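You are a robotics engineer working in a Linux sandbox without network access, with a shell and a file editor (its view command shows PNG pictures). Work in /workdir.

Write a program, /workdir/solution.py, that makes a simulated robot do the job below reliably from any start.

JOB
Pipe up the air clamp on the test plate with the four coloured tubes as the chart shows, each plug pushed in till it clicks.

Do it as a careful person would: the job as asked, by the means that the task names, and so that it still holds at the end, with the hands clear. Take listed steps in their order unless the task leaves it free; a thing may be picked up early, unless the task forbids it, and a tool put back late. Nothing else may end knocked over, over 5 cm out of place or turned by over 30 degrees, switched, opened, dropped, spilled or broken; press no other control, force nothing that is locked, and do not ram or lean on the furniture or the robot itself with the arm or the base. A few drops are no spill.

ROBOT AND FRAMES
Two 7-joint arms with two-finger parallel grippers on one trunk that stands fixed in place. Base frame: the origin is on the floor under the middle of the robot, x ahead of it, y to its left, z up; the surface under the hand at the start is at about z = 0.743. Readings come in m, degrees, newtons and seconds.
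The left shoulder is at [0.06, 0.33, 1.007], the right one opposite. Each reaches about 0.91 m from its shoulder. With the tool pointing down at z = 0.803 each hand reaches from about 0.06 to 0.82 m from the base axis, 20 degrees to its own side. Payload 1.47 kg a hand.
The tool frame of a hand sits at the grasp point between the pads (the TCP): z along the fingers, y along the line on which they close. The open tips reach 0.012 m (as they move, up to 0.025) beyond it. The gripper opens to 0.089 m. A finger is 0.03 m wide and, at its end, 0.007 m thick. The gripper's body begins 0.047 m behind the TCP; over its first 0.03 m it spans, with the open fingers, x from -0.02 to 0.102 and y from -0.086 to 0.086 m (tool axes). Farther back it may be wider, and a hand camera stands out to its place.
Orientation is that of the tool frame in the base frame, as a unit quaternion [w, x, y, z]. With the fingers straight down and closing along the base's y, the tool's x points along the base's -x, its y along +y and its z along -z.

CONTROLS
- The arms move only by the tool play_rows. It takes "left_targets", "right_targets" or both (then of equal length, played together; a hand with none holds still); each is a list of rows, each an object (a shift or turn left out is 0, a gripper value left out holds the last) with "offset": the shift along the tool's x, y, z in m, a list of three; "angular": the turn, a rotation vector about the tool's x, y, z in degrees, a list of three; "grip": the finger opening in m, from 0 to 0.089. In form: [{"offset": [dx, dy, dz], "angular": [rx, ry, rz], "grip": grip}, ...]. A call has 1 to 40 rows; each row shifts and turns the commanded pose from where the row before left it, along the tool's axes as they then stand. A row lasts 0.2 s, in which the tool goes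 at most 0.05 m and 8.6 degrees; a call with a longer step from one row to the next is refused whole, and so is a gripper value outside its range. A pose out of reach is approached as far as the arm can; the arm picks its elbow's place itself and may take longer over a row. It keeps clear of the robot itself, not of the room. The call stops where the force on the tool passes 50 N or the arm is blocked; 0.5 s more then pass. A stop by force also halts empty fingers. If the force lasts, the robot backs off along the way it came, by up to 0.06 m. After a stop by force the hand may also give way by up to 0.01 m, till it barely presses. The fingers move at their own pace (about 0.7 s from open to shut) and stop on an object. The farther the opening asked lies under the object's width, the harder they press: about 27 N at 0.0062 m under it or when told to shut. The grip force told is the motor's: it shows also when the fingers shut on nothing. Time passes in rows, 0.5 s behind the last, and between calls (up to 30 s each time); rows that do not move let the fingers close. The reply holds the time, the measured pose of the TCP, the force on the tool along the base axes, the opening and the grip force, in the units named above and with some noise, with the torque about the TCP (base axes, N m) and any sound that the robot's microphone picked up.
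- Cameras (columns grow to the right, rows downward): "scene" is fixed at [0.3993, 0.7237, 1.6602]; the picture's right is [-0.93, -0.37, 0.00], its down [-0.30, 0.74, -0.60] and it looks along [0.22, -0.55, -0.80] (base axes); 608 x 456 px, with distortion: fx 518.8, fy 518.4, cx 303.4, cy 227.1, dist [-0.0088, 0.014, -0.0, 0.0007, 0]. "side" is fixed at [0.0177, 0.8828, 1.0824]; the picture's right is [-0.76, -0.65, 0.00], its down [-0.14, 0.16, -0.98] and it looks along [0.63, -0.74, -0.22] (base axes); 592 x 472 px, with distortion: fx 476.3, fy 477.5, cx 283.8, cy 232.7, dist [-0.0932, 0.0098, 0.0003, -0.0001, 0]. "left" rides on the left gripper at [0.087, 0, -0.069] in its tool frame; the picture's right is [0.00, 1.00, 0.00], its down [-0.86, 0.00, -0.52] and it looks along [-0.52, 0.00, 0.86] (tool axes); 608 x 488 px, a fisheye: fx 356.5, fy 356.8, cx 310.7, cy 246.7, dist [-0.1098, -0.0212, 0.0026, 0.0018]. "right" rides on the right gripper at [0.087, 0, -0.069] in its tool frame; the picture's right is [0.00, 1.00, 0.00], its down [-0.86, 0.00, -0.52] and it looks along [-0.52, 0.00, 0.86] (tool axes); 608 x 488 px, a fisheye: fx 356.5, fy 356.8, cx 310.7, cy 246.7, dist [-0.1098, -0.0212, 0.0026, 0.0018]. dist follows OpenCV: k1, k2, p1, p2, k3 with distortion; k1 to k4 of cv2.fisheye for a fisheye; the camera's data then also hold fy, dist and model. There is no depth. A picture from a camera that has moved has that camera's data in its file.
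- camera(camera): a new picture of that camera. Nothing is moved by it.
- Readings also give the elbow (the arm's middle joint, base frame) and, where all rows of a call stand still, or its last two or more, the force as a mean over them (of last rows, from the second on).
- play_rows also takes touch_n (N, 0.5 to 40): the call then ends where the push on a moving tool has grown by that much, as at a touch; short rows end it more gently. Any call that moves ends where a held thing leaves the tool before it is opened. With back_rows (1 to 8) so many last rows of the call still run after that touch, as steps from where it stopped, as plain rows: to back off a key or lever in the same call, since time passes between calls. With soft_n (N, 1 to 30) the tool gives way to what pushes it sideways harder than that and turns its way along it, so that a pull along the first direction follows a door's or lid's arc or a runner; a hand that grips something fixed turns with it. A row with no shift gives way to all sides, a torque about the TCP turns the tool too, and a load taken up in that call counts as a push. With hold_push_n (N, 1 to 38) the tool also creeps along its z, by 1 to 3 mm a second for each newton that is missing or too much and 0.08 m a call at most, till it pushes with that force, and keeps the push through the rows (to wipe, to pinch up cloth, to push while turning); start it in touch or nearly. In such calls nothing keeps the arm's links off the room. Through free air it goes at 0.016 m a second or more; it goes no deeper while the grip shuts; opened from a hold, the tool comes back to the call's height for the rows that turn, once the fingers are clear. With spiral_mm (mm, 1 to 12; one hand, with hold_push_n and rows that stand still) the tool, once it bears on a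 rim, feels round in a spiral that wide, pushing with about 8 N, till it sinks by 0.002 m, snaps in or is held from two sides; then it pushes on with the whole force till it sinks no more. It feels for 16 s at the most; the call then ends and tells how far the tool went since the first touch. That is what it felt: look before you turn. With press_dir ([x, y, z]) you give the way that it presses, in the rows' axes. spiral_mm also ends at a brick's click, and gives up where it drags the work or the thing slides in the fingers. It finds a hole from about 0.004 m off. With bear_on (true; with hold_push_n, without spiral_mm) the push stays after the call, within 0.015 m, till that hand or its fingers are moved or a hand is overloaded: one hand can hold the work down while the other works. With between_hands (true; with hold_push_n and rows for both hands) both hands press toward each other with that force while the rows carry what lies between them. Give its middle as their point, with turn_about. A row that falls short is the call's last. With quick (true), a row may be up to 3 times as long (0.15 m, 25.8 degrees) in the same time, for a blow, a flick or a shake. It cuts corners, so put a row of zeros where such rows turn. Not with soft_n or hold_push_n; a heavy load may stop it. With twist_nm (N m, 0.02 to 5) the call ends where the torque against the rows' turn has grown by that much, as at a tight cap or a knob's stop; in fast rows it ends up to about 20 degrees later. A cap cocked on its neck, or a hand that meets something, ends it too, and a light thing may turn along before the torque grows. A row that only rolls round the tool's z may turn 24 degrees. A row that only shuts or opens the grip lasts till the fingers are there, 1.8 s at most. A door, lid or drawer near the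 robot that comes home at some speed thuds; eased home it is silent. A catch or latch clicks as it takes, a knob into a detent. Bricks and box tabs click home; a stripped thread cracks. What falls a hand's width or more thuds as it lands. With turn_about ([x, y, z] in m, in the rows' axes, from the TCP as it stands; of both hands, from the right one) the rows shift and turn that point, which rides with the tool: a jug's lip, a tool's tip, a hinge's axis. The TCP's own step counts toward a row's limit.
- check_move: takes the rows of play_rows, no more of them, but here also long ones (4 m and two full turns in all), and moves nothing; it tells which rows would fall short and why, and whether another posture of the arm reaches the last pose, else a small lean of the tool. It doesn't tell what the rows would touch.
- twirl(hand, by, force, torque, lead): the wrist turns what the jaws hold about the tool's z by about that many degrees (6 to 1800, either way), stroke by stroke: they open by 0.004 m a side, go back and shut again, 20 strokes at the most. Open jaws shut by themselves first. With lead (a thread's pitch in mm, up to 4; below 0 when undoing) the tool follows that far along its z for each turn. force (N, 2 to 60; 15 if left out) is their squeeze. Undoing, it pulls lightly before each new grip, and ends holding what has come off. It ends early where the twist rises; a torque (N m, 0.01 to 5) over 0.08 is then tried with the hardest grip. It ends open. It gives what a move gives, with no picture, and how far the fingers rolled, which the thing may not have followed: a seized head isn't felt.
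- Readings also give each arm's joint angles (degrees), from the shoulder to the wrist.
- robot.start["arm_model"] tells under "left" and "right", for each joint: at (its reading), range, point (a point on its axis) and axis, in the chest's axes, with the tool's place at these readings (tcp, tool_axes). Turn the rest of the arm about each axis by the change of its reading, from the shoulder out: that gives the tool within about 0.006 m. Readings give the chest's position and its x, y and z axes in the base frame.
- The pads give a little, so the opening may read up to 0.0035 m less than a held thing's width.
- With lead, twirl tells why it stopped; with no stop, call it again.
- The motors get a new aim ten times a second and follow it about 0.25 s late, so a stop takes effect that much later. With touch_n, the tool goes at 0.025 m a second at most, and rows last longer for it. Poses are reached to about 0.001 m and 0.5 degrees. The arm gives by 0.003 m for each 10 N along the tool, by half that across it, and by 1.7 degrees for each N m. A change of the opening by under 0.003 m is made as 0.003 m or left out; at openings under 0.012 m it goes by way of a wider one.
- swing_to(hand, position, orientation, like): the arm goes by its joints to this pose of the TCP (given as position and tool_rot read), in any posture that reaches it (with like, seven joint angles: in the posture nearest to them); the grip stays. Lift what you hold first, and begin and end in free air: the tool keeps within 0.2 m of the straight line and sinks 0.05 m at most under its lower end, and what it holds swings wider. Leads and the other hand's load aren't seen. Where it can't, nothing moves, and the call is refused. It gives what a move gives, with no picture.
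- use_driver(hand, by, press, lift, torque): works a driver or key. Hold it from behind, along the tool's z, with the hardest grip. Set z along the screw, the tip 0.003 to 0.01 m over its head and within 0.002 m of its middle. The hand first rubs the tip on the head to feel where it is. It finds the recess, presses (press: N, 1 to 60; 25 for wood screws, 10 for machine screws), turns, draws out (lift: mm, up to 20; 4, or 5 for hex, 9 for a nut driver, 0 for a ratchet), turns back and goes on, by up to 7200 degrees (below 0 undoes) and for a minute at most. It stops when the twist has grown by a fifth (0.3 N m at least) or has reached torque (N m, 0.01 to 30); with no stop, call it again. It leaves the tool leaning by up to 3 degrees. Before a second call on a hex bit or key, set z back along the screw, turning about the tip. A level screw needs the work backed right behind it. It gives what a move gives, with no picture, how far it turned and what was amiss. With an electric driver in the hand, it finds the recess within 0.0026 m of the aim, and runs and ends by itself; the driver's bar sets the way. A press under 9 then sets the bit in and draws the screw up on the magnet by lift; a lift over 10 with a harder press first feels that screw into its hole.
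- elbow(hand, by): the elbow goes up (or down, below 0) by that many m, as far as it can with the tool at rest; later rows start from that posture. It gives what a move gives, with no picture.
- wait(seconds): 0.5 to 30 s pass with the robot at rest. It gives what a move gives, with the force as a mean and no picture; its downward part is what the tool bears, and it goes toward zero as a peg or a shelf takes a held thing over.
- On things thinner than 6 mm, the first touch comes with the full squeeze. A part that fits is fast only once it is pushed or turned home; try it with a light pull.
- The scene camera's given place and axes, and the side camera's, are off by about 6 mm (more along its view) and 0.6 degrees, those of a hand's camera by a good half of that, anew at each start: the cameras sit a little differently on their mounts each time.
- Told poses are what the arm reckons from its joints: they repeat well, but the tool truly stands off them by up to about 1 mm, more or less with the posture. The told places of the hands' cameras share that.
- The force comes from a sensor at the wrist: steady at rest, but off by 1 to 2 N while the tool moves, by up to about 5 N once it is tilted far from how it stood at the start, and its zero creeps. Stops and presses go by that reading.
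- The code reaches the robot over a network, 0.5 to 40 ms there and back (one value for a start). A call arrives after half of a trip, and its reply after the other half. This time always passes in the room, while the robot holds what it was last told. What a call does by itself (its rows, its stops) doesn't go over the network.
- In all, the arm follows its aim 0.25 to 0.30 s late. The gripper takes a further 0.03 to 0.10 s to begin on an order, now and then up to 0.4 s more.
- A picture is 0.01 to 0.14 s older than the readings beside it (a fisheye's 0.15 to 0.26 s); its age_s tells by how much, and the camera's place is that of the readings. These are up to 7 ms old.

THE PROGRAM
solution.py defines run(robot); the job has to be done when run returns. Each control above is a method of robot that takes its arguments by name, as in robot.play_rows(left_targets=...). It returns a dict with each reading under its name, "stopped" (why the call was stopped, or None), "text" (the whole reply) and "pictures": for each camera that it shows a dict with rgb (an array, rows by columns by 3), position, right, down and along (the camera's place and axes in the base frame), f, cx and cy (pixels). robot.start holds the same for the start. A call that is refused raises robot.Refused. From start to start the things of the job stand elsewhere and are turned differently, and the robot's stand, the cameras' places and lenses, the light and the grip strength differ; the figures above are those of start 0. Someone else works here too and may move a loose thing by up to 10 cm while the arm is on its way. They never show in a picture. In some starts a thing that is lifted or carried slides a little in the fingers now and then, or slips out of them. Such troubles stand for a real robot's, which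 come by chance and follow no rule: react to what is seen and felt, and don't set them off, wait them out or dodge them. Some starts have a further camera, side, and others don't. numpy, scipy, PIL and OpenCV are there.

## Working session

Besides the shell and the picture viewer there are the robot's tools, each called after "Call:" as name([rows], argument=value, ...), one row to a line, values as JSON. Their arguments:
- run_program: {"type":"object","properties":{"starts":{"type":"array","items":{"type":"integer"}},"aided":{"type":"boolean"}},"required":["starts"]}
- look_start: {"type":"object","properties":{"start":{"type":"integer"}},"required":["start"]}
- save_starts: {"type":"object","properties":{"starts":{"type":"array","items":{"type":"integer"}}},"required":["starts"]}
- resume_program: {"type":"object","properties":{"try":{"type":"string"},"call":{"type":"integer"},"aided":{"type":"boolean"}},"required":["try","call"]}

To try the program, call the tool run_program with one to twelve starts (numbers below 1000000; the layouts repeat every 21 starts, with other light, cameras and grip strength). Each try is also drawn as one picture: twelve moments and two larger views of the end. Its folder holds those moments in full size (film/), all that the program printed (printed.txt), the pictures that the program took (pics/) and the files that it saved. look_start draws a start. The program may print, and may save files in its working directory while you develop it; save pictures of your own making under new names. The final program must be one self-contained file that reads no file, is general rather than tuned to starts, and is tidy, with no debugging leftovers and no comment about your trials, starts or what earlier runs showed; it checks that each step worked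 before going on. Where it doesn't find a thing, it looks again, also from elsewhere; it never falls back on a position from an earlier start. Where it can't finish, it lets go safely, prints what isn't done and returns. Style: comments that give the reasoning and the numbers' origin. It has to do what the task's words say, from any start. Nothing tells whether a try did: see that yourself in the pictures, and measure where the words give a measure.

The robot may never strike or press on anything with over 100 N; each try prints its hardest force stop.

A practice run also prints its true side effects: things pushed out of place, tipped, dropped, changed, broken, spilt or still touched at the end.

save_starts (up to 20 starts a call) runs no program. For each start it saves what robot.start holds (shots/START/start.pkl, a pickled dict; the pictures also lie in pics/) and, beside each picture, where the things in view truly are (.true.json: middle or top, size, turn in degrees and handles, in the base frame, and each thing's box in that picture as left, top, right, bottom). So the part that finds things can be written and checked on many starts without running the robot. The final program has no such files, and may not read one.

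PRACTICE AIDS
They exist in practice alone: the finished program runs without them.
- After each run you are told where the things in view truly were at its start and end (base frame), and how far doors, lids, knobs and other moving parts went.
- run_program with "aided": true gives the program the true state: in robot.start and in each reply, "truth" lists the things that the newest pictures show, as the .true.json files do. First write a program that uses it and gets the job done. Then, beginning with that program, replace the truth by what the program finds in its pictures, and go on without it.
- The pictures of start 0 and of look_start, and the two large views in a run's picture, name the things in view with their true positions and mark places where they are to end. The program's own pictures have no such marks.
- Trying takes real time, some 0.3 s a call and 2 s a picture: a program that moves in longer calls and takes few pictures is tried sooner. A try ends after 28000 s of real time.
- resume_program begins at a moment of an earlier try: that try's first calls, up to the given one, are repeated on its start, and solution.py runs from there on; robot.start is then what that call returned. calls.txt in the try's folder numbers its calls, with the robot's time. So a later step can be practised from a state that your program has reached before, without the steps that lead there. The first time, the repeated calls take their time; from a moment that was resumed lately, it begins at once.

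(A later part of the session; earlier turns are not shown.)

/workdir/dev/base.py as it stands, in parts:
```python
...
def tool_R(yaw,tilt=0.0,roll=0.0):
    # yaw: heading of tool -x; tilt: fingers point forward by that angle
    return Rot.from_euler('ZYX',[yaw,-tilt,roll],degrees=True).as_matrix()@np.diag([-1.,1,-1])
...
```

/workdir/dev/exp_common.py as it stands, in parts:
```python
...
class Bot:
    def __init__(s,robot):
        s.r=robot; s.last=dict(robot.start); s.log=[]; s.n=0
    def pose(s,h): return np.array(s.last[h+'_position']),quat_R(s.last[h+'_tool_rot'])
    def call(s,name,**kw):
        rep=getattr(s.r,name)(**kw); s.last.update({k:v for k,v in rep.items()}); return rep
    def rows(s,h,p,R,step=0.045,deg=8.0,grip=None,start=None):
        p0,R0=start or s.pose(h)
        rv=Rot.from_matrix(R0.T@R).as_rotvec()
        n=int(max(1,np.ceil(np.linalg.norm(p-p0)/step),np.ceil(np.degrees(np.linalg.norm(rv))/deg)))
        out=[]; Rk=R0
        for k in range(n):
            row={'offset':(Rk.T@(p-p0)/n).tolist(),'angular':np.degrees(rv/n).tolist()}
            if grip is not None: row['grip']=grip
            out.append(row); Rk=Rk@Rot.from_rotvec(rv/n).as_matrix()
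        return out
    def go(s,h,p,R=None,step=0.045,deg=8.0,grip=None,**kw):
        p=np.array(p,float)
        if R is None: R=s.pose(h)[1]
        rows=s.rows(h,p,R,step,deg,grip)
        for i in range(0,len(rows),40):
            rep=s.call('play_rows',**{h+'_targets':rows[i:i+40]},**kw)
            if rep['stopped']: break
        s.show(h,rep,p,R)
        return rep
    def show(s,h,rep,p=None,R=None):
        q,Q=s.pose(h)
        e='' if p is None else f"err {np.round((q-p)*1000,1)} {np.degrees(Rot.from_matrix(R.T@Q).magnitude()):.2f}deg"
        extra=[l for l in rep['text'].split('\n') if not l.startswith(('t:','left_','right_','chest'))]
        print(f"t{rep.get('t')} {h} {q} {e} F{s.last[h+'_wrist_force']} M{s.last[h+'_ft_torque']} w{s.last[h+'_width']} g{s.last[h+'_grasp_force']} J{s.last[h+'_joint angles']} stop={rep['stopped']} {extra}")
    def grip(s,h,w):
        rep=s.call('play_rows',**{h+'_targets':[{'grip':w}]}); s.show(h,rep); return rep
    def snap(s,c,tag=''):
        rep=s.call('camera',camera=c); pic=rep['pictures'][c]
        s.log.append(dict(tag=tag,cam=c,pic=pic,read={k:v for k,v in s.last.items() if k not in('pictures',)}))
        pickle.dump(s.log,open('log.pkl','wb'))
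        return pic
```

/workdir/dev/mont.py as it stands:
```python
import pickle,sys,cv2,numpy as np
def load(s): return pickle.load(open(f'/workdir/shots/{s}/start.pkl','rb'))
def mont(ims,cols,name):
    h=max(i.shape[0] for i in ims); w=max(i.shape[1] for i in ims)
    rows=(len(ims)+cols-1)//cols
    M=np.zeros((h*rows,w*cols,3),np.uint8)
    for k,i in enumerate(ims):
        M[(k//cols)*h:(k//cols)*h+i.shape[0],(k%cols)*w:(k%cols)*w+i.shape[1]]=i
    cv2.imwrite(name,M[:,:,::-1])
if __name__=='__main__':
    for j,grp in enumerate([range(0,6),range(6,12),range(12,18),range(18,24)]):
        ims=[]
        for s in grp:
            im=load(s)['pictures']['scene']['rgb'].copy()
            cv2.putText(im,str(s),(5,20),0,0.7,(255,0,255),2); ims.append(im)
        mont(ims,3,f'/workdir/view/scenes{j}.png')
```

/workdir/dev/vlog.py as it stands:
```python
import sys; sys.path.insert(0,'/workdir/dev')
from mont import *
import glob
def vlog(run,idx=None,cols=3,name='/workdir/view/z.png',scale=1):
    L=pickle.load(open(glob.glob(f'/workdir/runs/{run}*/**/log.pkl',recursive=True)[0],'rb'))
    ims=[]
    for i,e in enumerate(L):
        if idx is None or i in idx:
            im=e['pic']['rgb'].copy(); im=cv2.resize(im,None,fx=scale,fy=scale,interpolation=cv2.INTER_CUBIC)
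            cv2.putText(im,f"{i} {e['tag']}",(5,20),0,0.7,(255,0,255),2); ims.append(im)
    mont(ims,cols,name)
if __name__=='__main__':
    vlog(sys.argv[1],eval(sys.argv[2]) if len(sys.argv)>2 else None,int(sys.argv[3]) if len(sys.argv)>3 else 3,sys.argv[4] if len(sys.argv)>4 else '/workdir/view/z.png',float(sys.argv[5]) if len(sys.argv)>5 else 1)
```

View /workdir/view/z.png

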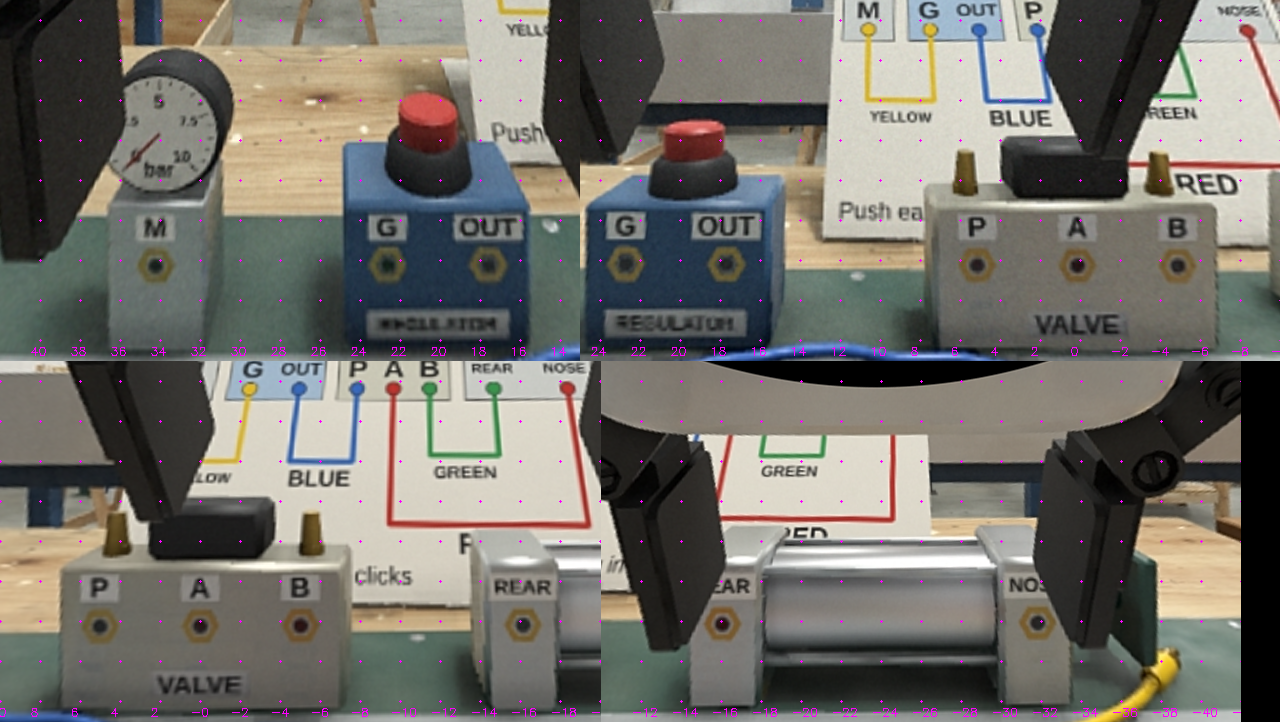

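View /workdir/view/z2.png

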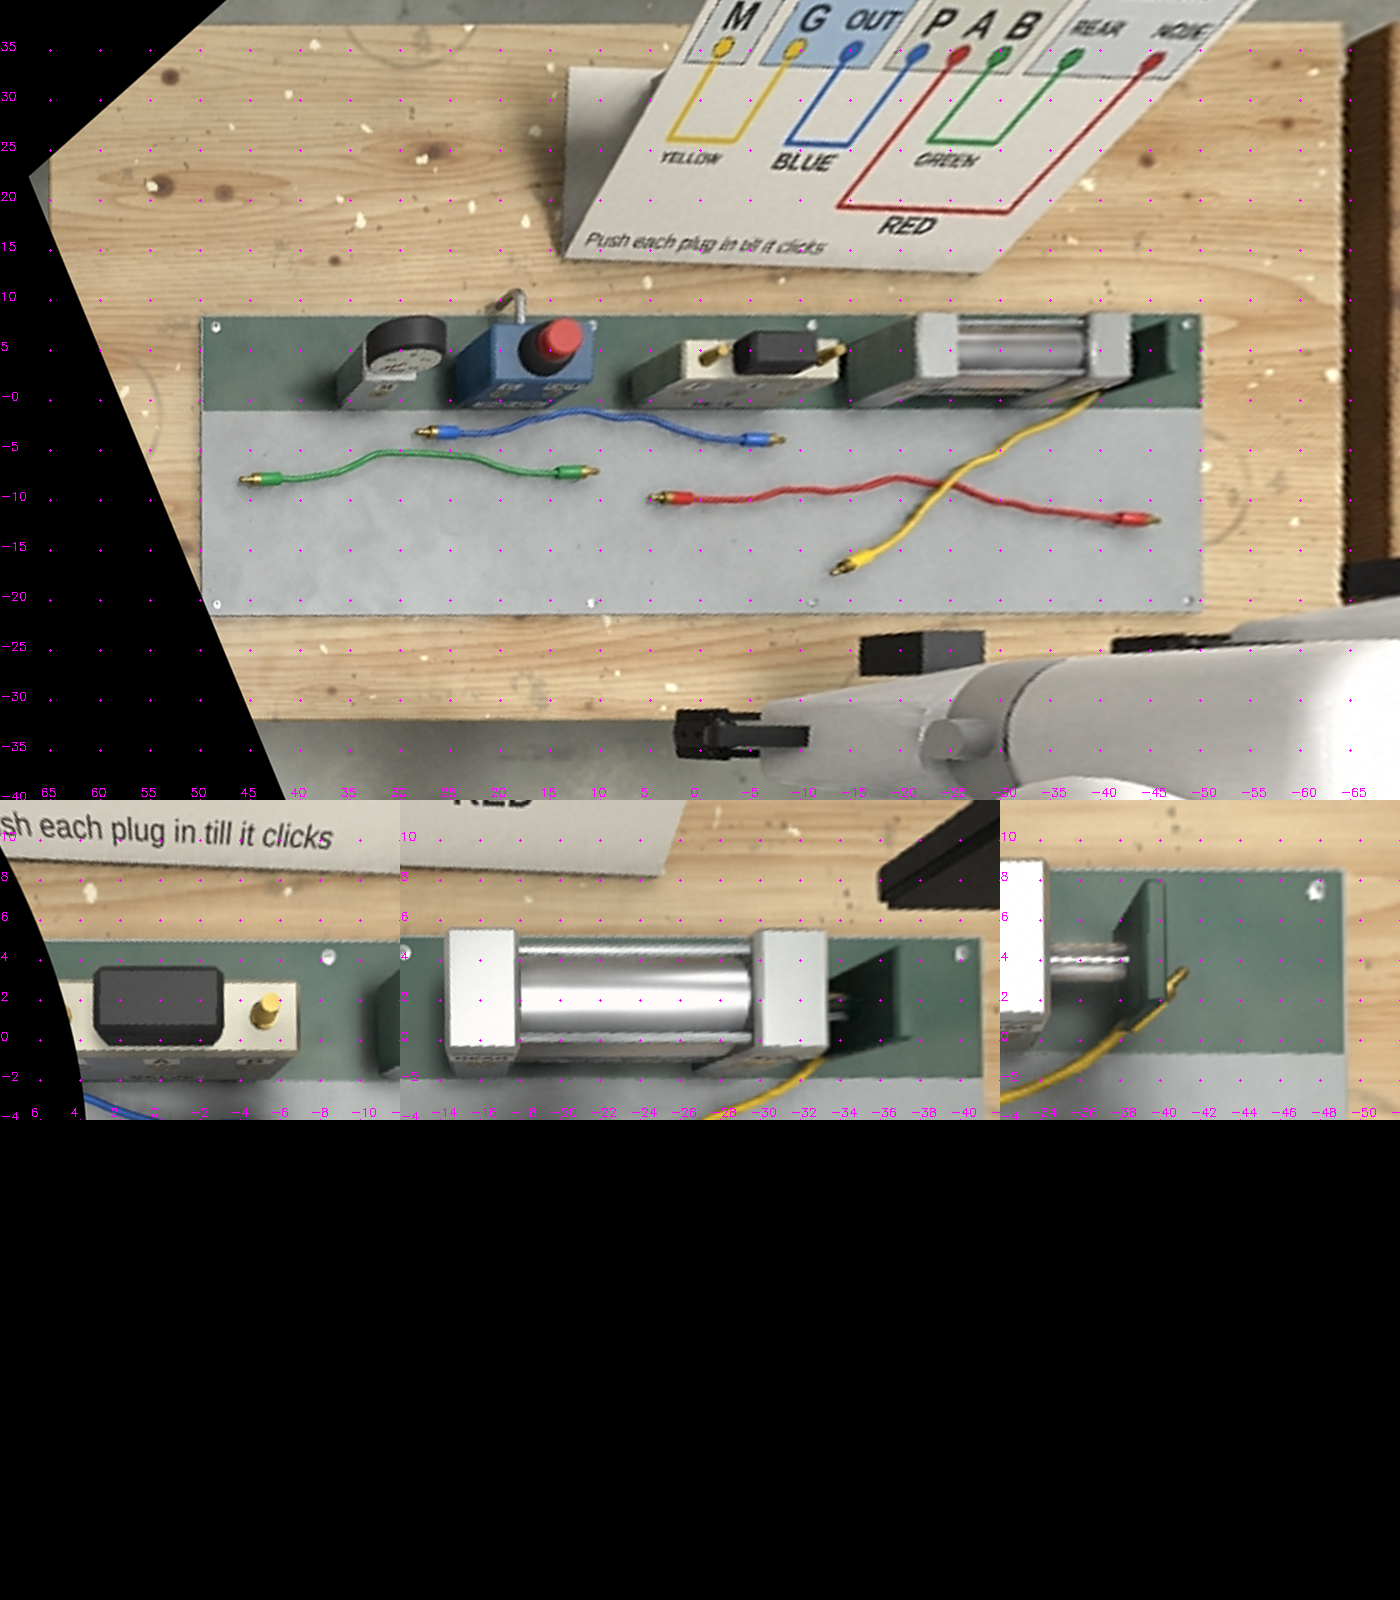

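```bash
cd /workdir && python3 - <<'EOF'
import re
s=open('dev/exp_common.py').read()
s=s.replace("""l.startswith(('t:','left_','right_','chest'))]""","""l.startswith(('t:','left_','right_','chest','left joints allow','right joints allow','stops so far','stopped in'))]""")
s=s.replace("stop={rep['stopped']} {extra}","{(rep['stopped'] or '')[:90]} {extra or ''}")
s+='''
    def look(s,c,tag=''):
        s.call('wait',seconds=0.5); return s.snap(c,tag)
    def truth(s,col):
        T=s.last['truth']; T=T['things'] if isinstance(T,dict) else T
        out=[t for t in T if col in t['name']]
        for t in out: print('   ',t['name'],t['centre'],t.get('yaw'),t.get('tilt'),t.get('corners',t.get('foot_top_z')))
        return out
def heading(yaw,pitch=0):
    a,b=np.radians([yaw,pitch]); return np.array([np.cos(a)*np.cos(b),np.sin(a)*np.cos(b),np.sin(b)])
'''
open('dev/exp_common.py','w').write(s)
EOF
cat > dev/e4.py <<'EOF'
def run(robot):
    b=Bot(robot); h='left'
    P=np.array([0.639,0.493,0.752]); yaw=92; d=heading(yaw); th=15
    R=tool_R(yaw,th)
    F=P+(0.009-0.003)*d+[0,0,-0.0065+0.001+0.032*np.sin(np.radians(th))]
    G=F-R@[-0.016,0,0.025]
    tip=R.T@(P+0.021*d-G)
    print('tip in tool',tip)
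    b.go(h,G+[0,0,0.04],R,grip=0.026); b.look('left','above')
    b.go(h,G+[0,0,0.004],R,step=0.01)
    b.go(h,G+[0,0,-0.004],R,step=0.001,touch_n=2)
    b.go(h,b.pose(h)[0]+[0,0,0.001],R); b.look('left','down'); b.truth('green')
    G=b.pose(h)[0]; tip=R.T@(P+0.021*d-G); tip[1]=0; print('tip in tool',tip)
    b.grip(h,0.0); b.look('left','shut'); b.truth('green')
    b.go(h,G+[0,0,0.034],R,step=0.01); b.look('left','lift'); b.truth('green')
    port=np.array([0.7163,0.2763,0.7838]); R=tool_R(-0.4,th); T=port-R@tip
    b.go(h,T+[-0.06,0.1,0],tool_R(30,th),step=0.02,deg=6)
    b.go(h,T+[-0.04,0,0],R,step=0.02,deg=6); b.look('left','front'); b.look('scene','front'); b.truth('green')
    b.go(h,T+[-0.005,0,0],R,step=0.01); b.go(h,T+[-0.005,0,0],R); b.look('left','near'); b.look('side','near'); b.truth('green')
    def nudge(v,**kw):
        rep=b.call('play_rows',left_targets=[{'offset':(R.T@v).tolist()},{},{},{}],**kw); b.show(h,rep,T,R)
    for k in range(30):
        nudge([0.001,0,0])
        if abs(b.last[h+'_wrist_force'][0])>32: break
    b.look('left','in'); b.look('side','in'); b.truth('green')
    for k in range(14):
        nudge([-0.001,0,0])
        if b.last[h+'_wrist_force'][0]>8: break
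    b.truth('green')
    b.grip(h,0.03); b.look('left','open'); b.truth('green')
    b.go(h,T+[-0.03,0,0.08],R); b.look('left','off'); b.look('scene','off'); b.look('side'); b.truth('green')
EOF
cat dev/base.py dev/exp_common.py dev/e4.py > solution.py
```

```text
(no output)
```

Call:
run_program(starts=[0], aided=true)

```text
start 0: the program ran to its end; ended at 92 s after 84 calls; force stops 0; side effects: none; picture: runs/006_start0/film.png
truly, at the start (base frame, m): yellow air tube middle [0.646, -0.219, 0.753]; yellow plug middle [0.553, -0.091, 0.752], turned 27.0 degrees; blue air tube middle [0.692, 0.156, 0.75]; blue plug middle [0.685, 0.318, 0.752], turned -1.0 degrees; blue plug middle [0.677, -0.005, 0.752], turned 178.0 degrees; red air tube middle [0.621, -0.145, 0.75]; red plug middle [0.62, 0.087, 0.752], turned 0.0 degrees; red plug middle [0.597, -0.376, 0.752], turned 5.0 degrees; green air tube middle [0.654, 0.336, 0.75]; green plug middle [0.639, 0.493, 0.752], turned 2.0 degrees; green plug middle [0.645, 0.179, 0.752], turned -180.0 degrees
truly, at the end (base frame, m): yellow air tube middle [0.663, -0.213, 0.752]; yellow plug middle [0.578, -0.08, 0.753], turned 27.0 degrees; blue air tube middle [0.693, 0.156, 0.75]; blue plug middle [0.685, 0.318, 0.753], turned 20.0 degrees; blue plug middle [0.678, -0.005, 0.753], turned 178.0 degrees; red air tube middle [0.614, -0.184, 0.75]; red plug middle [0.523, 0.011, 0.753], turned -145.0 degrees; red plug middle [0.591, -0.402, 0.753], turned -12.0 degrees; green air tube middle [0.58, 0.173, 0.751]; green plug middle [0.69, 0.284, 0.762], turned 43.0 degrees; green plug middle [0.453, 0.08, 0.747], turned 179.0 degrees; piping chart middle [0.949, -0.025, 0.873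], turned -92.0 degrees
 M[-0.16, 0.34, -0.03] w0.0128 g26.7 J[-2.5, 35.6, 8.4, 101.1, -11.2, 31.2, -167.5]  
t75.5 left [0.6896 0.2758 0.7988] err [10.4 -0.8 -8.3] 1.92deg F[-16.0, 1.2, -5.2] M[-0.16, 0.3, -0.04] w0.0128 g27.1 J[-2.5, 35.2, 8.4, 101.5, -11.2, 31.0, -167.4]  
t76.8 left [0.6898 0.2757 0.8009] err [10.6 -0.9 -6.2] 1.81deg F[-14.1, 1.3, -3.7] M[-0.21, 0.35, 0.02] w0.0128 g27.2 J[-2.5, 35.0, 8.4, 101.5, -11.2, 31.0, -167.2]  
t78.2 left [0.6897 0.2757 0.8008] err [10.5 -0.9 -6.3] 1.59deg F[-11.7, 0.8, -4.7] M[-0.15, 0.32, 0.02] w0.0128 g26.6 J[-2.5, 34.9, 8.4, 101.7, -11.2, 30.7, -167.2]  
t79.5 left [0.6897 0.2757 0.8008] err [10.5 -0.9 -6.3] 1.59deg F[-9.3, 1.2, -5.5] M[-0.2, 0.3, 0.01] w0.0128 g26.7 J[-2.5, 34.9, 8.4, 101.9, -11.2, 30.5, -167.2]  
t80.8 left [0.6896 0.2761 0.803 ] err [10.4 -0.5 -4.1] 1.25deg F[-8.4, 0.9, -3.0] M[-0.2, 0.23, 0.01] w0.0128 g27.3 J[-2.6, 34.5, 8.4, 102.3, -11.3, 30.1, -167.2]  
t82.2 left [0.6896 0.2761 0.8037] err [10.4 -0.5 -3.4] 1.03deg F[-6.3, 1.0, -3.4] M[-0.21, 0.21, 0.0] w0.0128 g27.0 J[-2.6, 34.3, 8.4, 102.5, -11.3, 30.0, -167.1]  
t83.5 left [0.6897 0.2761 0.8044] err [10.5 -0.5 -2.7] 0.95deg F[-5.4, 1.2, -2.6] M[-0.2, 0.15, 0.01] w0.0128 g27.1 J[-2.5, 34.2, 8.4, 102.7, -11.4, 29.7, -167.0]  
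t84.8 left [0.6897 0.2761 0.8044] err [10.5 -0.5 -2.7] 0.95deg F[-5.1, 1.1, -2.6] M[-0.17, 0.19, 0.0] w0.0128 g26.5 J[-2.5, 34.2, 8.4, 102.7, -11.4, 29.7, -167.0]  
    green air tube [0.578, 0.191, 0.752] None None [[0.666, 0.275, 0.762], [0.495, 0.08, 0.748], [0.495, 0.08, 0.748], [0.678, 0.276, 0.77]]
    green plug [0.693, 0.276, 0.781] -19.0 127 [0.762, 0.8]
    green plug [0.488, 0.062, 0.747] 167.0 86 [0.737, 0.757]
t86.3 left [0.6897 0.2762 0.8049]  F[-0.2, 0.9, -0.4] M[-0.14, -0.04, -0.05] w0.0301 g0.0 J[-2.6, 34.1, 8.4, 102.6, -11.3, 29.9, -167.0]  
    green air tube [0.579, 0.171, 0.751] None None [[0.673, 0.272, 0.76], [0.469, 0.088, 0.747], [0.469, 0.088, 0.747], [0.673, 0.272, 0.76]]
    green plug [0.687, 0.285, 0.762] -3.0 96 [0.753, 0.771]
    green plug [0.455, 0.076, 0.747] 143.0 88 [0.739, 0.755]
t88.6 left [0.6496 0.2772 0.8899] err [0.4 0.6 2.8] 0.88deg F[-0.1, 1.2, -0.5] M[-0.17, -0.05, -0.05] w0.0301 g0.1 J[-5.8, 18.4, 11.8, 112.2, -8.6, 34.3, -169.1]  
    green air tube [0.58, 0.173, 0.751] None None [[0.676, 0.272, 0.761], [0.468, 0.092, 0.747], [0.468, 0.092, 0.747], [0.676, 0.272, 0.761]]
    green plug [0.69, 0.284, 0.762] 43.0 95 [0.754, 0.77]
    green plug [0.453, 0.08, 0.747] 179.0 88 [0.739, 0.754]
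```

```bash
cd /workdir; sed -E 's/ J\[[^]]*\]//' runs/006_start0/printed.txt | cut -c1-230 | grep -v "air tube" | head -80; python3 dev/vlog.py 006 "range(1,13)" 4
```

```text
tip in tool [-2.97687986e-02  4.33973439e-17  3.15696936e-02]
t3.2 left [0.6394 0.4777 0.8147] err [-0.2  0.6 -0.1] 0.22deg F[-0.5, 0.6, 0.1] M[-0.08, -0.07, -0.02] w0.0256 g0.0  
t5.7 left [0.6394 0.4779 0.7788] err [-0.2  0.8  0. ] 0.05deg F[-0.4, 0.7, -0.1] M[-0.11, -0.05, -0.01] w0.0256 g0.1  
t7.7 left [0.6397 0.477  0.7744] err [ 0.1 -0.1  3.6] 0.05deg F[0.0, 0.8, 0.4] M[-0.09, -0.02, 0.0] w0.0256 g0.0 stopped in row 7 (left hand): the force on the tool changed by as much as was asked; the c 
t8.4 left [0.6396 0.4768 0.7752] err [-0.1 -0.2 -0.2] 0.05deg F[-0.2, 0.6, -0.1] M[-0.09, -0.02, 0.0] w0.0256 g0.1  
    green plug [0.639, 0.493, 0.752] 2.0 90 [0.746, 0.759]
    green plug [0.645, 0.179, 0.752] -180.0 90 [0.746, 0.759]
tip in tool [-0.02981949  0.          0.03211204]
t10.3 left [0.6396 0.4769 0.7752]  F[-0.2, 0.6, -0.2] M[-0.07, -0.02, -0.01] w0.0131 g26.6  
    green plug [0.639, 0.493, 0.753] 111.0 90 [0.746, 0.759]
    green plug [0.645, 0.179, 0.752] 180.0 90 [0.746, 0.759]
t12.7 left [0.639  0.4771 0.8091] err [-0.7  0.2 -0.2] 0.05deg F[-0.4, 0.8, -0.5] M[-0.11, -0.04, -0.02] w0.0131 g26.5  
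    green plug [0.639, 0.493, 0.786] 104.0 90 [0.78, 0.793]
    green plug [0.646, 0.182, 0.753] 2.0 90 [0.746, 0.759]
t16.4 left [0.6199 0.3769 0.8078] err [0.7 0.3 0.7] 0.67deg F[0.1, 1.8, -0.5] M[-0.23, 0.0, -0.05] w0.0128 g27.1  
t18.1 left [0.639  0.2762 0.8062] err [-0.2 -0.4 -0.9] 0.50deg F[0.3, 1.5, -0.5] M[-0.18, 0.03, -0.06] w0.0128 g26.9  
    green plug [0.655, 0.276, 0.783] 68.0 90 [0.777, 0.79]
    green plug [0.608, 0.104, 0.753] -110.0 92 [0.745, 0.761]
t21.7 left [0.6733 0.2768 0.8066] err [-0.9  0.2 -0.5] 0.30deg F[-1.7, 1.4, -0.5] M[-0.15, 0.05, -0.04] w0.0128 g26.7  
t22.4 left [0.6734 0.2764 0.8068] err [-0.8 -0.2 -0.3] 0.52deg F[-3.3, 1.4, -0.7] M[-0.13, 0.06, -0.04] w0.0128 g27.0  
    green plug [0.689, 0.276, 0.784] -132.0 90 [0.778, 0.791]
    green plug [0.523, 0.046, 0.752] -179.0 90 [0.745, 0.76]
t25.8 left [0.6735 0.2764 0.8068] err [-5.7 -0.2 -0.3] 0.62deg F[-5.3, 1.4, -0.2] M[-0.14, 0.08, -0.02] w0.0128 g26.8  
t27.1 left [0.6735 0.2764 0.8069] err [-5.7 -0.2 -0.2] 0.72deg F[-7.4, 1.2, 0.5] M[-0.14, 0.12, -0.03] w0.0128 g26.9  
t28.4 left [0.6736 0.2763 0.8067] err [-5.6 -0.3 -0.4] 0.92deg F[-10.7, 1.7, 1.5] M[-0.12, 0.15, 0.0] w0.0128 g26.9  
t29.8 left [0.6737 0.2763 0.8062] err [-5.5 -0.3 -0.9] 0.92deg F[-12.7, 1.7, 1.7] M[-0.15, 0.18, -0.01] w0.0128 g26.8  
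t31.1 left [0.6738 0.2764 0.8062] err [-5.4 -0.2 -0.9] 1.02deg F[-14.2, 1.5, 1.7] M[-0.15, 0.24, -0.02] w0.0128 g27.3  
t32.4 left [0.6741 0.2761 0.8054] err [-5.1 -0.5 -1.7] 1.26deg F[-15.9, 1.8, 1.7] M[-0.14, 0.28, -0.01] w0.0128 g27.2  
t33.7 left [0.6744 0.2761 0.805 ] err [-4.8 -0.5 -2.1] 1.47deg F[-17.7, 1.8, 2.2] M[-0.15, 0.3, -0.01] w0.0128 g27.2  
t35.1 left [0.6748 0.2761 0.8045] err [-4.4 -0.5 -2.6] 1.47deg F[-18.0, 1.7, 2.4] M[-0.14, 0.29, 0.0] w0.0128 g26.5  
t36.4 left [0.6751 0.276  0.804 ] err [-4.1 -0.6 -3.1] 1.61deg F[-20.1, 2.3, 2.6] M[-0.14, 0.32, 0.01] w0.0128 g27.2  
t37.7 left [0.6752 0.2761 0.8033] err [-4.  -0.5 -3.8] 1.72deg F[-21.4, 2.0, 2.8] M[-0.14, 0.37, 0.0] w0.0128 g26.6  
t39.0 left [0.6754 0.2761 0.8029] err [-3.8 -0.5 -4.2] 1.92deg F[-23.3, 1.8, 2.4] M[-0.13, 0.36, 0.0] w0.0128 g27.1  
t40.4 left [0.6761 0.2761 0.802 ] err [-3.1 -0.5 -5.1] 2.04deg F[-24.7, 1.6, 2.6] M[-0.15, 0.4, -0.02] w0.0128 g27.7  
t41.7 left [0.6764 0.276  0.8017] err [-2.8 -0.6 -5.4] 2.18deg F[-25.8, 2.4, 2.3] M[-0.14, 0.42, 0.0] w0.0128 g26.7  
t43.0 left [0.6769 0.276  0.8012] err [-2.3 -0.6 -5.9] 2.18deg F[-26.8, 2.0, 2.4] M[-0.11, 0.42, 0.01] w0.0128 g26.6  
t44.3 left [0.6771 0.276  0.8011] err [-2.1 -0.6 -6. ] 2.28deg F[-27.3, 2.2, 1.8] M[-0.14, 0.44, 0.0] w0.0128 g27.1  
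t45.7 left [0.6779 0.276  0.8007] err [-1.3 -0.6 -6.4] 2.28deg F[-27.5, 2.0, 1.5] M[-0.15, 0.44, -0.01] w0.0128 g26.4  
t47.0 left [0.679  0.276  0.7997] err [-0.2 -0.6 -7.4] 2.28deg F[-26.2, 2.2, 0.5] M[-0.17, 0.44, -0.01] w0.0128 g27.4  
t48.3 left [0.6805 0.276  0.7987] err [ 1.3 -0.6 -8.4] 2.39deg F[-25.6, 1.8, -0.8] M[-0.15, 0.42, 0.0] w0.0128 g26.8  
t49.6 left [0.6821 0.2762 0.7976] err [ 2.9 -0.4 -9.5] 2.38deg F[-23.1, 1.5, -2.9] M[-0.16, 0.45, -0.02] w0.0128 g26.8  
t51.0 left [0.6835 0.276  0.7963] err [  4.3  -0.6 -10.8] 2.50deg F[-21.4, 1.6, -4.9] M[-0.15, 0.45, 0.0] w0.0128 g27.1  
t52.3 left [0.6845 0.276  0.7958] err [  5.3  -0.6 -11.3] 2.38deg F[-20.8, 1.5, -5.4] M[-0.16, 0.42, -0.02] w0.0128 g27.3  
t53.6 left [0.6855 0.2758 0.7955] err [  6.3  -0.8 -11.6] 2.50deg F[-20.6, 1.5, -6.2] M[-0.16, 0.45, -0.02] w0.0128 g27.2  
t54.9 left [0.6863 0.2759 0.7955] err [  7.1  -0.7 -11.6] 2.50deg F[-20.3, 1.4, -6.3] M[-0.15, 0.44, -0.02] w0.0128 g26.3  
t56.3 left [0.6876 0.2758 0.7955] err [  8.4  -0.8 -11.6] 2.50deg F[-19.8, 1.5, -6.5] M[-0.16, 0.43, -0.02] w0.0128 g26.9  
t57.6 left [0.6894 0.2758 0.796 ] err [ 10.2  -0.8 -11.1] 2.38deg F[-19.3, 1.5, -6.1] M[-0.17, 0.38, -0.03] w0.0128 g26.7  
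t58.9 left [0.6899 0.276  0.796 ] err [ 10.7  -0.6 -11.1] 2.38deg F[-20.8, 1.1, -4.7] M[-0.17, 0.38, -0.01] w0.0128 g27.0  
t60.2 left [0.69   0.2759 0.7961] err [ 10.8  -0.7 -11. ] 2.50deg F[-24.1, 1.6, -3.4] M[-0.12, 0.41, 0.02] w0.0128 g27.0  
t61.6 left [0.6901 0.2759 0.7961] err [ 10.9  -0.7 -11. ] 2.61deg F[-26.5, 1.5, -2.4] M[-0.13, 0.43, 0.03] w0.0128 g26.6  
t62.9 left [0.6901 0.2759 0.7961] err [ 10.9  -0.7 -11. ] 2.84deg F[-28.6, 1.3, -1.6] M[-0.12, 0.49, 0.05] w0.0128 g27.1  
t64.2 left [0.6902 0.2759 0.7961] err [ 11.   -0.7 -11. ] 2.95deg F[-31.9, 2.0, -0.3] M[-0.11, 0.53, 0.05] w0.0128 g26.4  
    green plug [0.693, 0.276, 0.772] -19.0 127 [0.754, 0.791]
    green plug [0.505, 0.052, 0.754] 161.0 93 [0.744, 0.763]
t67.6 left [0.6902 0.2759 0.7961] err [ 11.   -0.7 -11. ] 2.84deg F[-28.7, 1.4, -1.7] M[-0.11, 0.52, 0.05] w0.0128 g27.0  
t68.9 left [0.6901 0.2759 0.7961] err [ 10.9  -0.7 -11. ] 2.84deg F[-26.3, 1.6, -2.6] M[-0.14, 0.51, 0.05] w0.0128 g27.0  
t70.2 left [0.6901 0.2759 0.796 ] err [ 10.9  -0.7 -11.1] 2.74deg F[-24.1, 1.8, -3.4] M[-0.14, 0.47, 0.04] w0.0128 g26.9  
t71.5 left [0.69  0.276 0.796] err [ 10.8  -0.6 -11.1] 2.51deg F[-20.6, 1.1, -4.9] M[-0.17, 0.46, 0.04] w0.0128 g27.0  
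t72.9 left [0.69  0.276 0.796] err [ 10.8  -0.6 -11.1] 2.39deg F[-18.4, 1.3, -5.6] M[-0.18, 0.44, 0.03] w0.0128 g27.0  
t74.2 left [0.6897 0.2759 0.7968] err [ 10.5  -0.7 -10.3] 2.26deg F[-16.0, 0.8, -7.3] M[-0.16, 0.34, -0.03] w0.0128 g26.7  
t75.5 left [0.6896 0.2758 0.7988] err [10.4 -0.8 -8.3] 1.92deg F[-16.0, 1.2, -5.2] M[-0.16, 0.3, -0.04] w0.0128 g27.1  
t76.8 left [0.6898 0.2757 0.8009] err [10.6 -0.9 -6.2] 1.81deg F[-14.1, 1.3, -3.7] M[-0.21, 0.35, 0.02] w0.0128 g27.2  
t78.2 left [0.6897 0.2757 0.8008] err [10.5 -0.9 -6.3] 1.59deg F[-11.7, 0.8, -4.7] M[-0.15, 0.32, 0.02] w0.0128 g26.6  
t79.5 left [0.6897 0.2757 0.8008] err [10.5 -0.9 -6.3] 1.59deg F[-9.3, 1.2, -5.5] M[-0.2, 0.3, 0.01] w0.0128 g26.7  
t80.8 left [0.6896 0.2761 0.803 ] err [10.4 -0.5 -4.1] 1.25deg F[-8.4, 0.9, -3.0] M[-0.2, 0.23, 0.01] w0.0128 g27.3  
t82.2 left [0.6896 0.2761 0.8037] err [10.4 -0.5 -3.4] 1.03deg F[-6.3, 1.0, -3.4] M[-0.21, 0.21, 0.0] w0.0128 g27.0  
t83.5 left [0.6897 0.2761 0.8044] err [10.5 -0.5 -2.7] 0.95deg F[-5.4, 1.2, -2.6] M[-0.2, 0.15, 0.01] w0.0128 g27.1  
t84.8 left [0.6897 0.2761 0.8044] err [10.5 -0.5 -2.7] 0.95deg F[-5.1, 1.1, -2.6] M[-0.17, 0.19, 0.0] w0.0128 g26.5  
    green plug [0.693, 0.276, 0.781] -19.0 127 [0.762, 0.8]
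    green plug [0.488, 0.062, 0.747] 167.0 86 [0.737, 0.757]
t86.3 left [0.6897 0.2762 0.8049]  F[-0.2, 0.9, -0.4] M[-0.14, -0.04, -0.05] w0.0301 g0.0  
    green plug [0.687, 0.285, 0.762] -3.0 96 [0.753, 0.771]
    green plug [0.455, 0.076, 0.747] 143.0 88 [0.739, 0.755]
t88.6 left [0.6496 0.2772 0.8899] err [0.4 0.6 2.8] 0.88deg F[-0.1, 1.2, -0.5] M[-0.17, -0.05, -0.05] w0.0301 g0.1  
    green plug [0.69, 0.284, 0.762] 43.0 95 [0.754, 0.77]
    green plug [0.453, 0.08, 0.747] 179.0 88 [0.739, 0.754]
```

View /workdir/view/z.png

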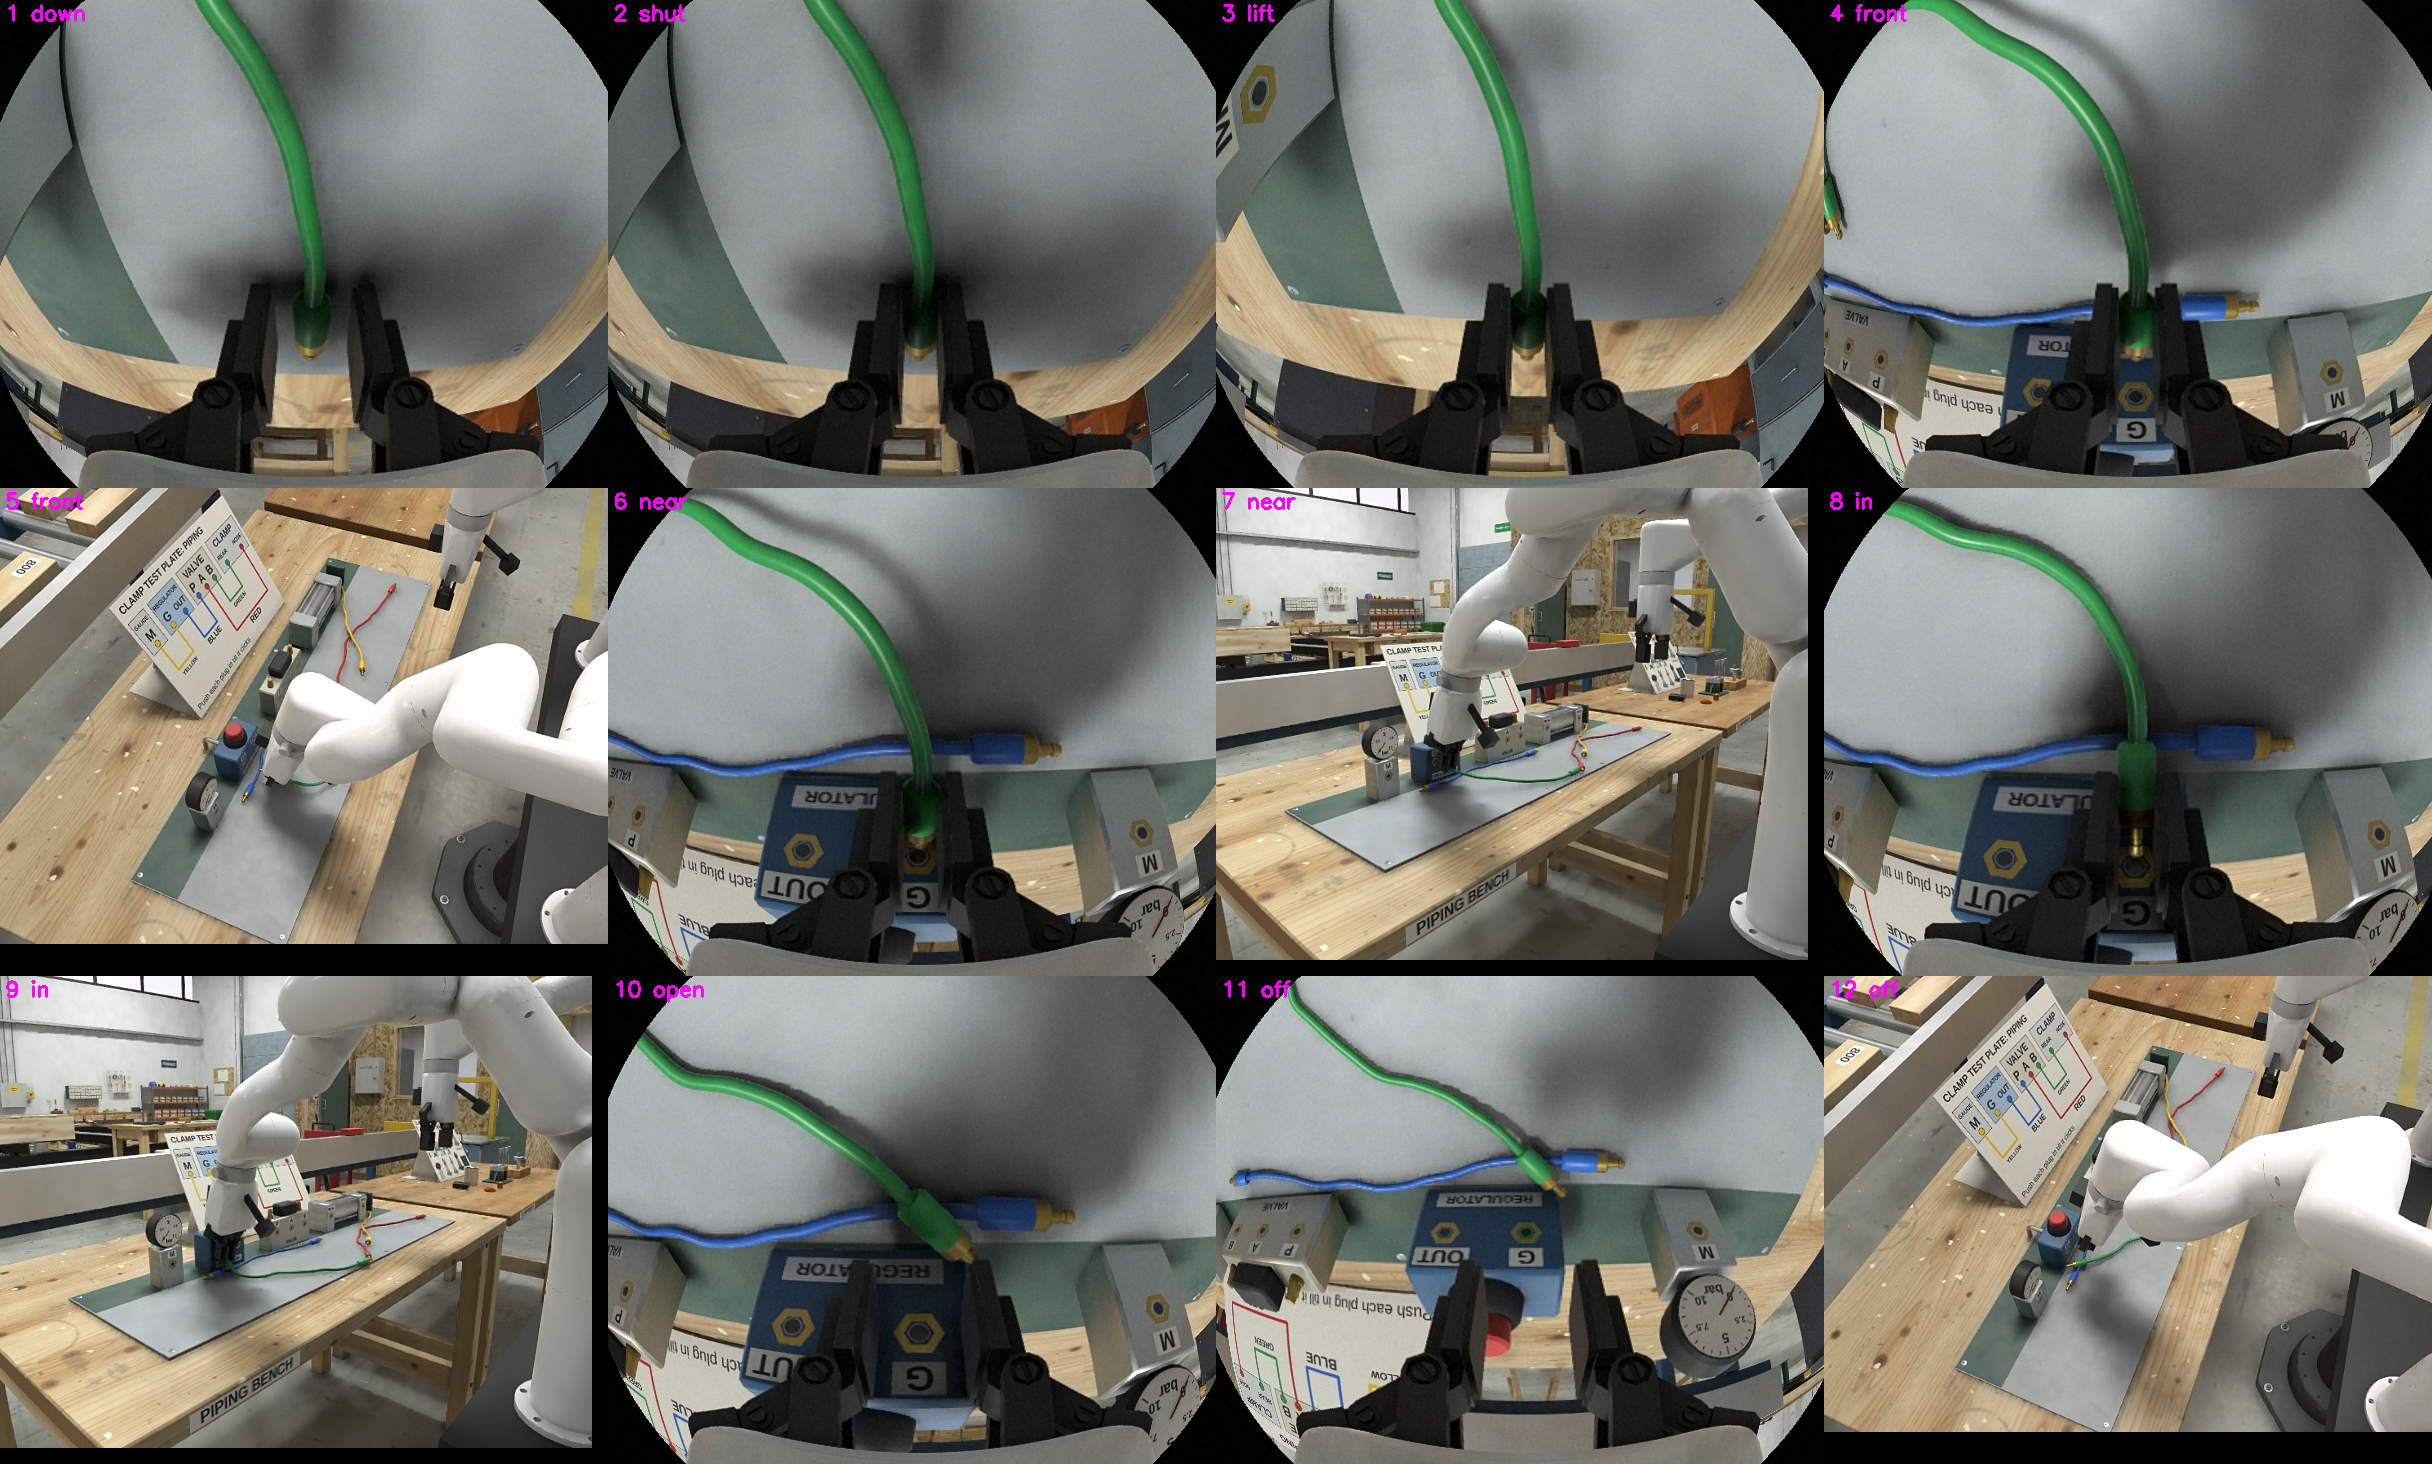

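```bash
cd /workdir && python3 - <<'EOF'
s=open('dev/exp_common.py').read()
s=s.replace("s.r=robot; s.last=dict(robot.start); s.log=[]; s.n=0","s.r=robot; s.last=dict(robot.start); s.log=[]; s.n=0; s.cmd={h:s.pose(h) for h in ('left','right')}")
s=s.replace("p0,R0=start or s.pose(h)","p0,R0=start or s.cmd[h]")
s=s.replace("if R is None: R=s.pose(h)[1]","if R is None: R=s.cmd[h][1]")
s=s.replace("        s.show(h,rep,p,R)\n","        s.cmd[h]=s.pose(h) if (rep['stopped'] or 'out of reach' in rep['text']) else (p,R)\n        s.show(h,rep,p,R)\n")
open('dev/exp_common.py','w').write(s)
EOF
cat > dev/e5.py <<'EOF'
def run(robot):
    b=Bot(robot)
    for h,sg,ys in (('left',1,(0.32,0.15)),('right',-1,(-0.2,-0.03))):
        b.go(h,[0.52,sg*0.15,0.98],tool_R(sg*5,15)); b.look(h,'far')
        for y in ys:
            for (x,dy,z,yaw,tilt,roll) in [(0.60,0,0.88,5,10,0),(0.65,0,0.82,5,25,0),(0.65,0.0,0.83,50,5,0),(0.6,0,0.85,15,35,0),(0.64,0.0,0.83,10,10,25),(0.64,0.0,0.83,10,10,-20)]:
                b.go(h,[x,y+dy,z],tool_R(sg*yaw,tilt,sg*roll)); b.look(h,'cal')
        b.go(h,[0.58,sg*0.2,0.9],tool_R(sg*90,0,sg*-20)); b.look(h,'cal')
        b.go(h,[0.45,sg*0.3,1.0],tool_R(sg*20,0))
    h='left'
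    P=np.array([0.639,0.493,0.752]); yaw=92; d=heading(yaw); th=10
    R=tool_R(yaw,th)
    F=P+(0.009-0.003)*d+[0,0,-0.0065+0.001+0.032*np.sin(np.radians(th))]
    G=F-R@[-0.016,0,0.025]
    b.go(h,G+[0,0,0.04],R,grip=0.026); b.look('left','above')
    b.go(h,G+[0,0,0.004],R,step=0.01)
    b.go(h,G+[0,0,-0.004],R,step=0.001,touch_n=2)
    b.go(h,b.pose(h)[0]+[0,0,0.0007],R); b.look('left','down'); b.truth('green')
    G=b.pose(h)[0]; tip=R.T@(P+0.021*d-G); tip[1]=0; print('tip in tool',tip)
    b.grip(h,0.0); b.look('left','shut'); b.truth('green')
    for z in (0.05,0.1,0.15,0.2,0.25):
        b.go(h,G+[0,0,z],R,step=0.02); b.look('side','lift'); b.truth('green')
    port=np.array([0.710,0.2763,0.7875]); R=tool_R(-0.4,th); T=port-R@tip
    b.go(h,T+[-0.2,0.0,0.22],R,step=0.02,deg=5); b.look('side','high');  b.truth('green')
    b.go(h,T+[-0.025,0,0],R,step=0.02,deg=6); b.look('left','front'); b.look('side','front'); b.truth('green')
    b.go(h,T+[-0.005,0,0],R,step=0.01); b.look('left','near')
    b.go(h,T+[0.014,0,0],R,step=0.001,touch_n=3); b.look('left','touch'); b.truth('green')
EOF
cat dev/base.py dev/exp_common.py dev/e5.py > solution.py
```

```text
(no output)
```

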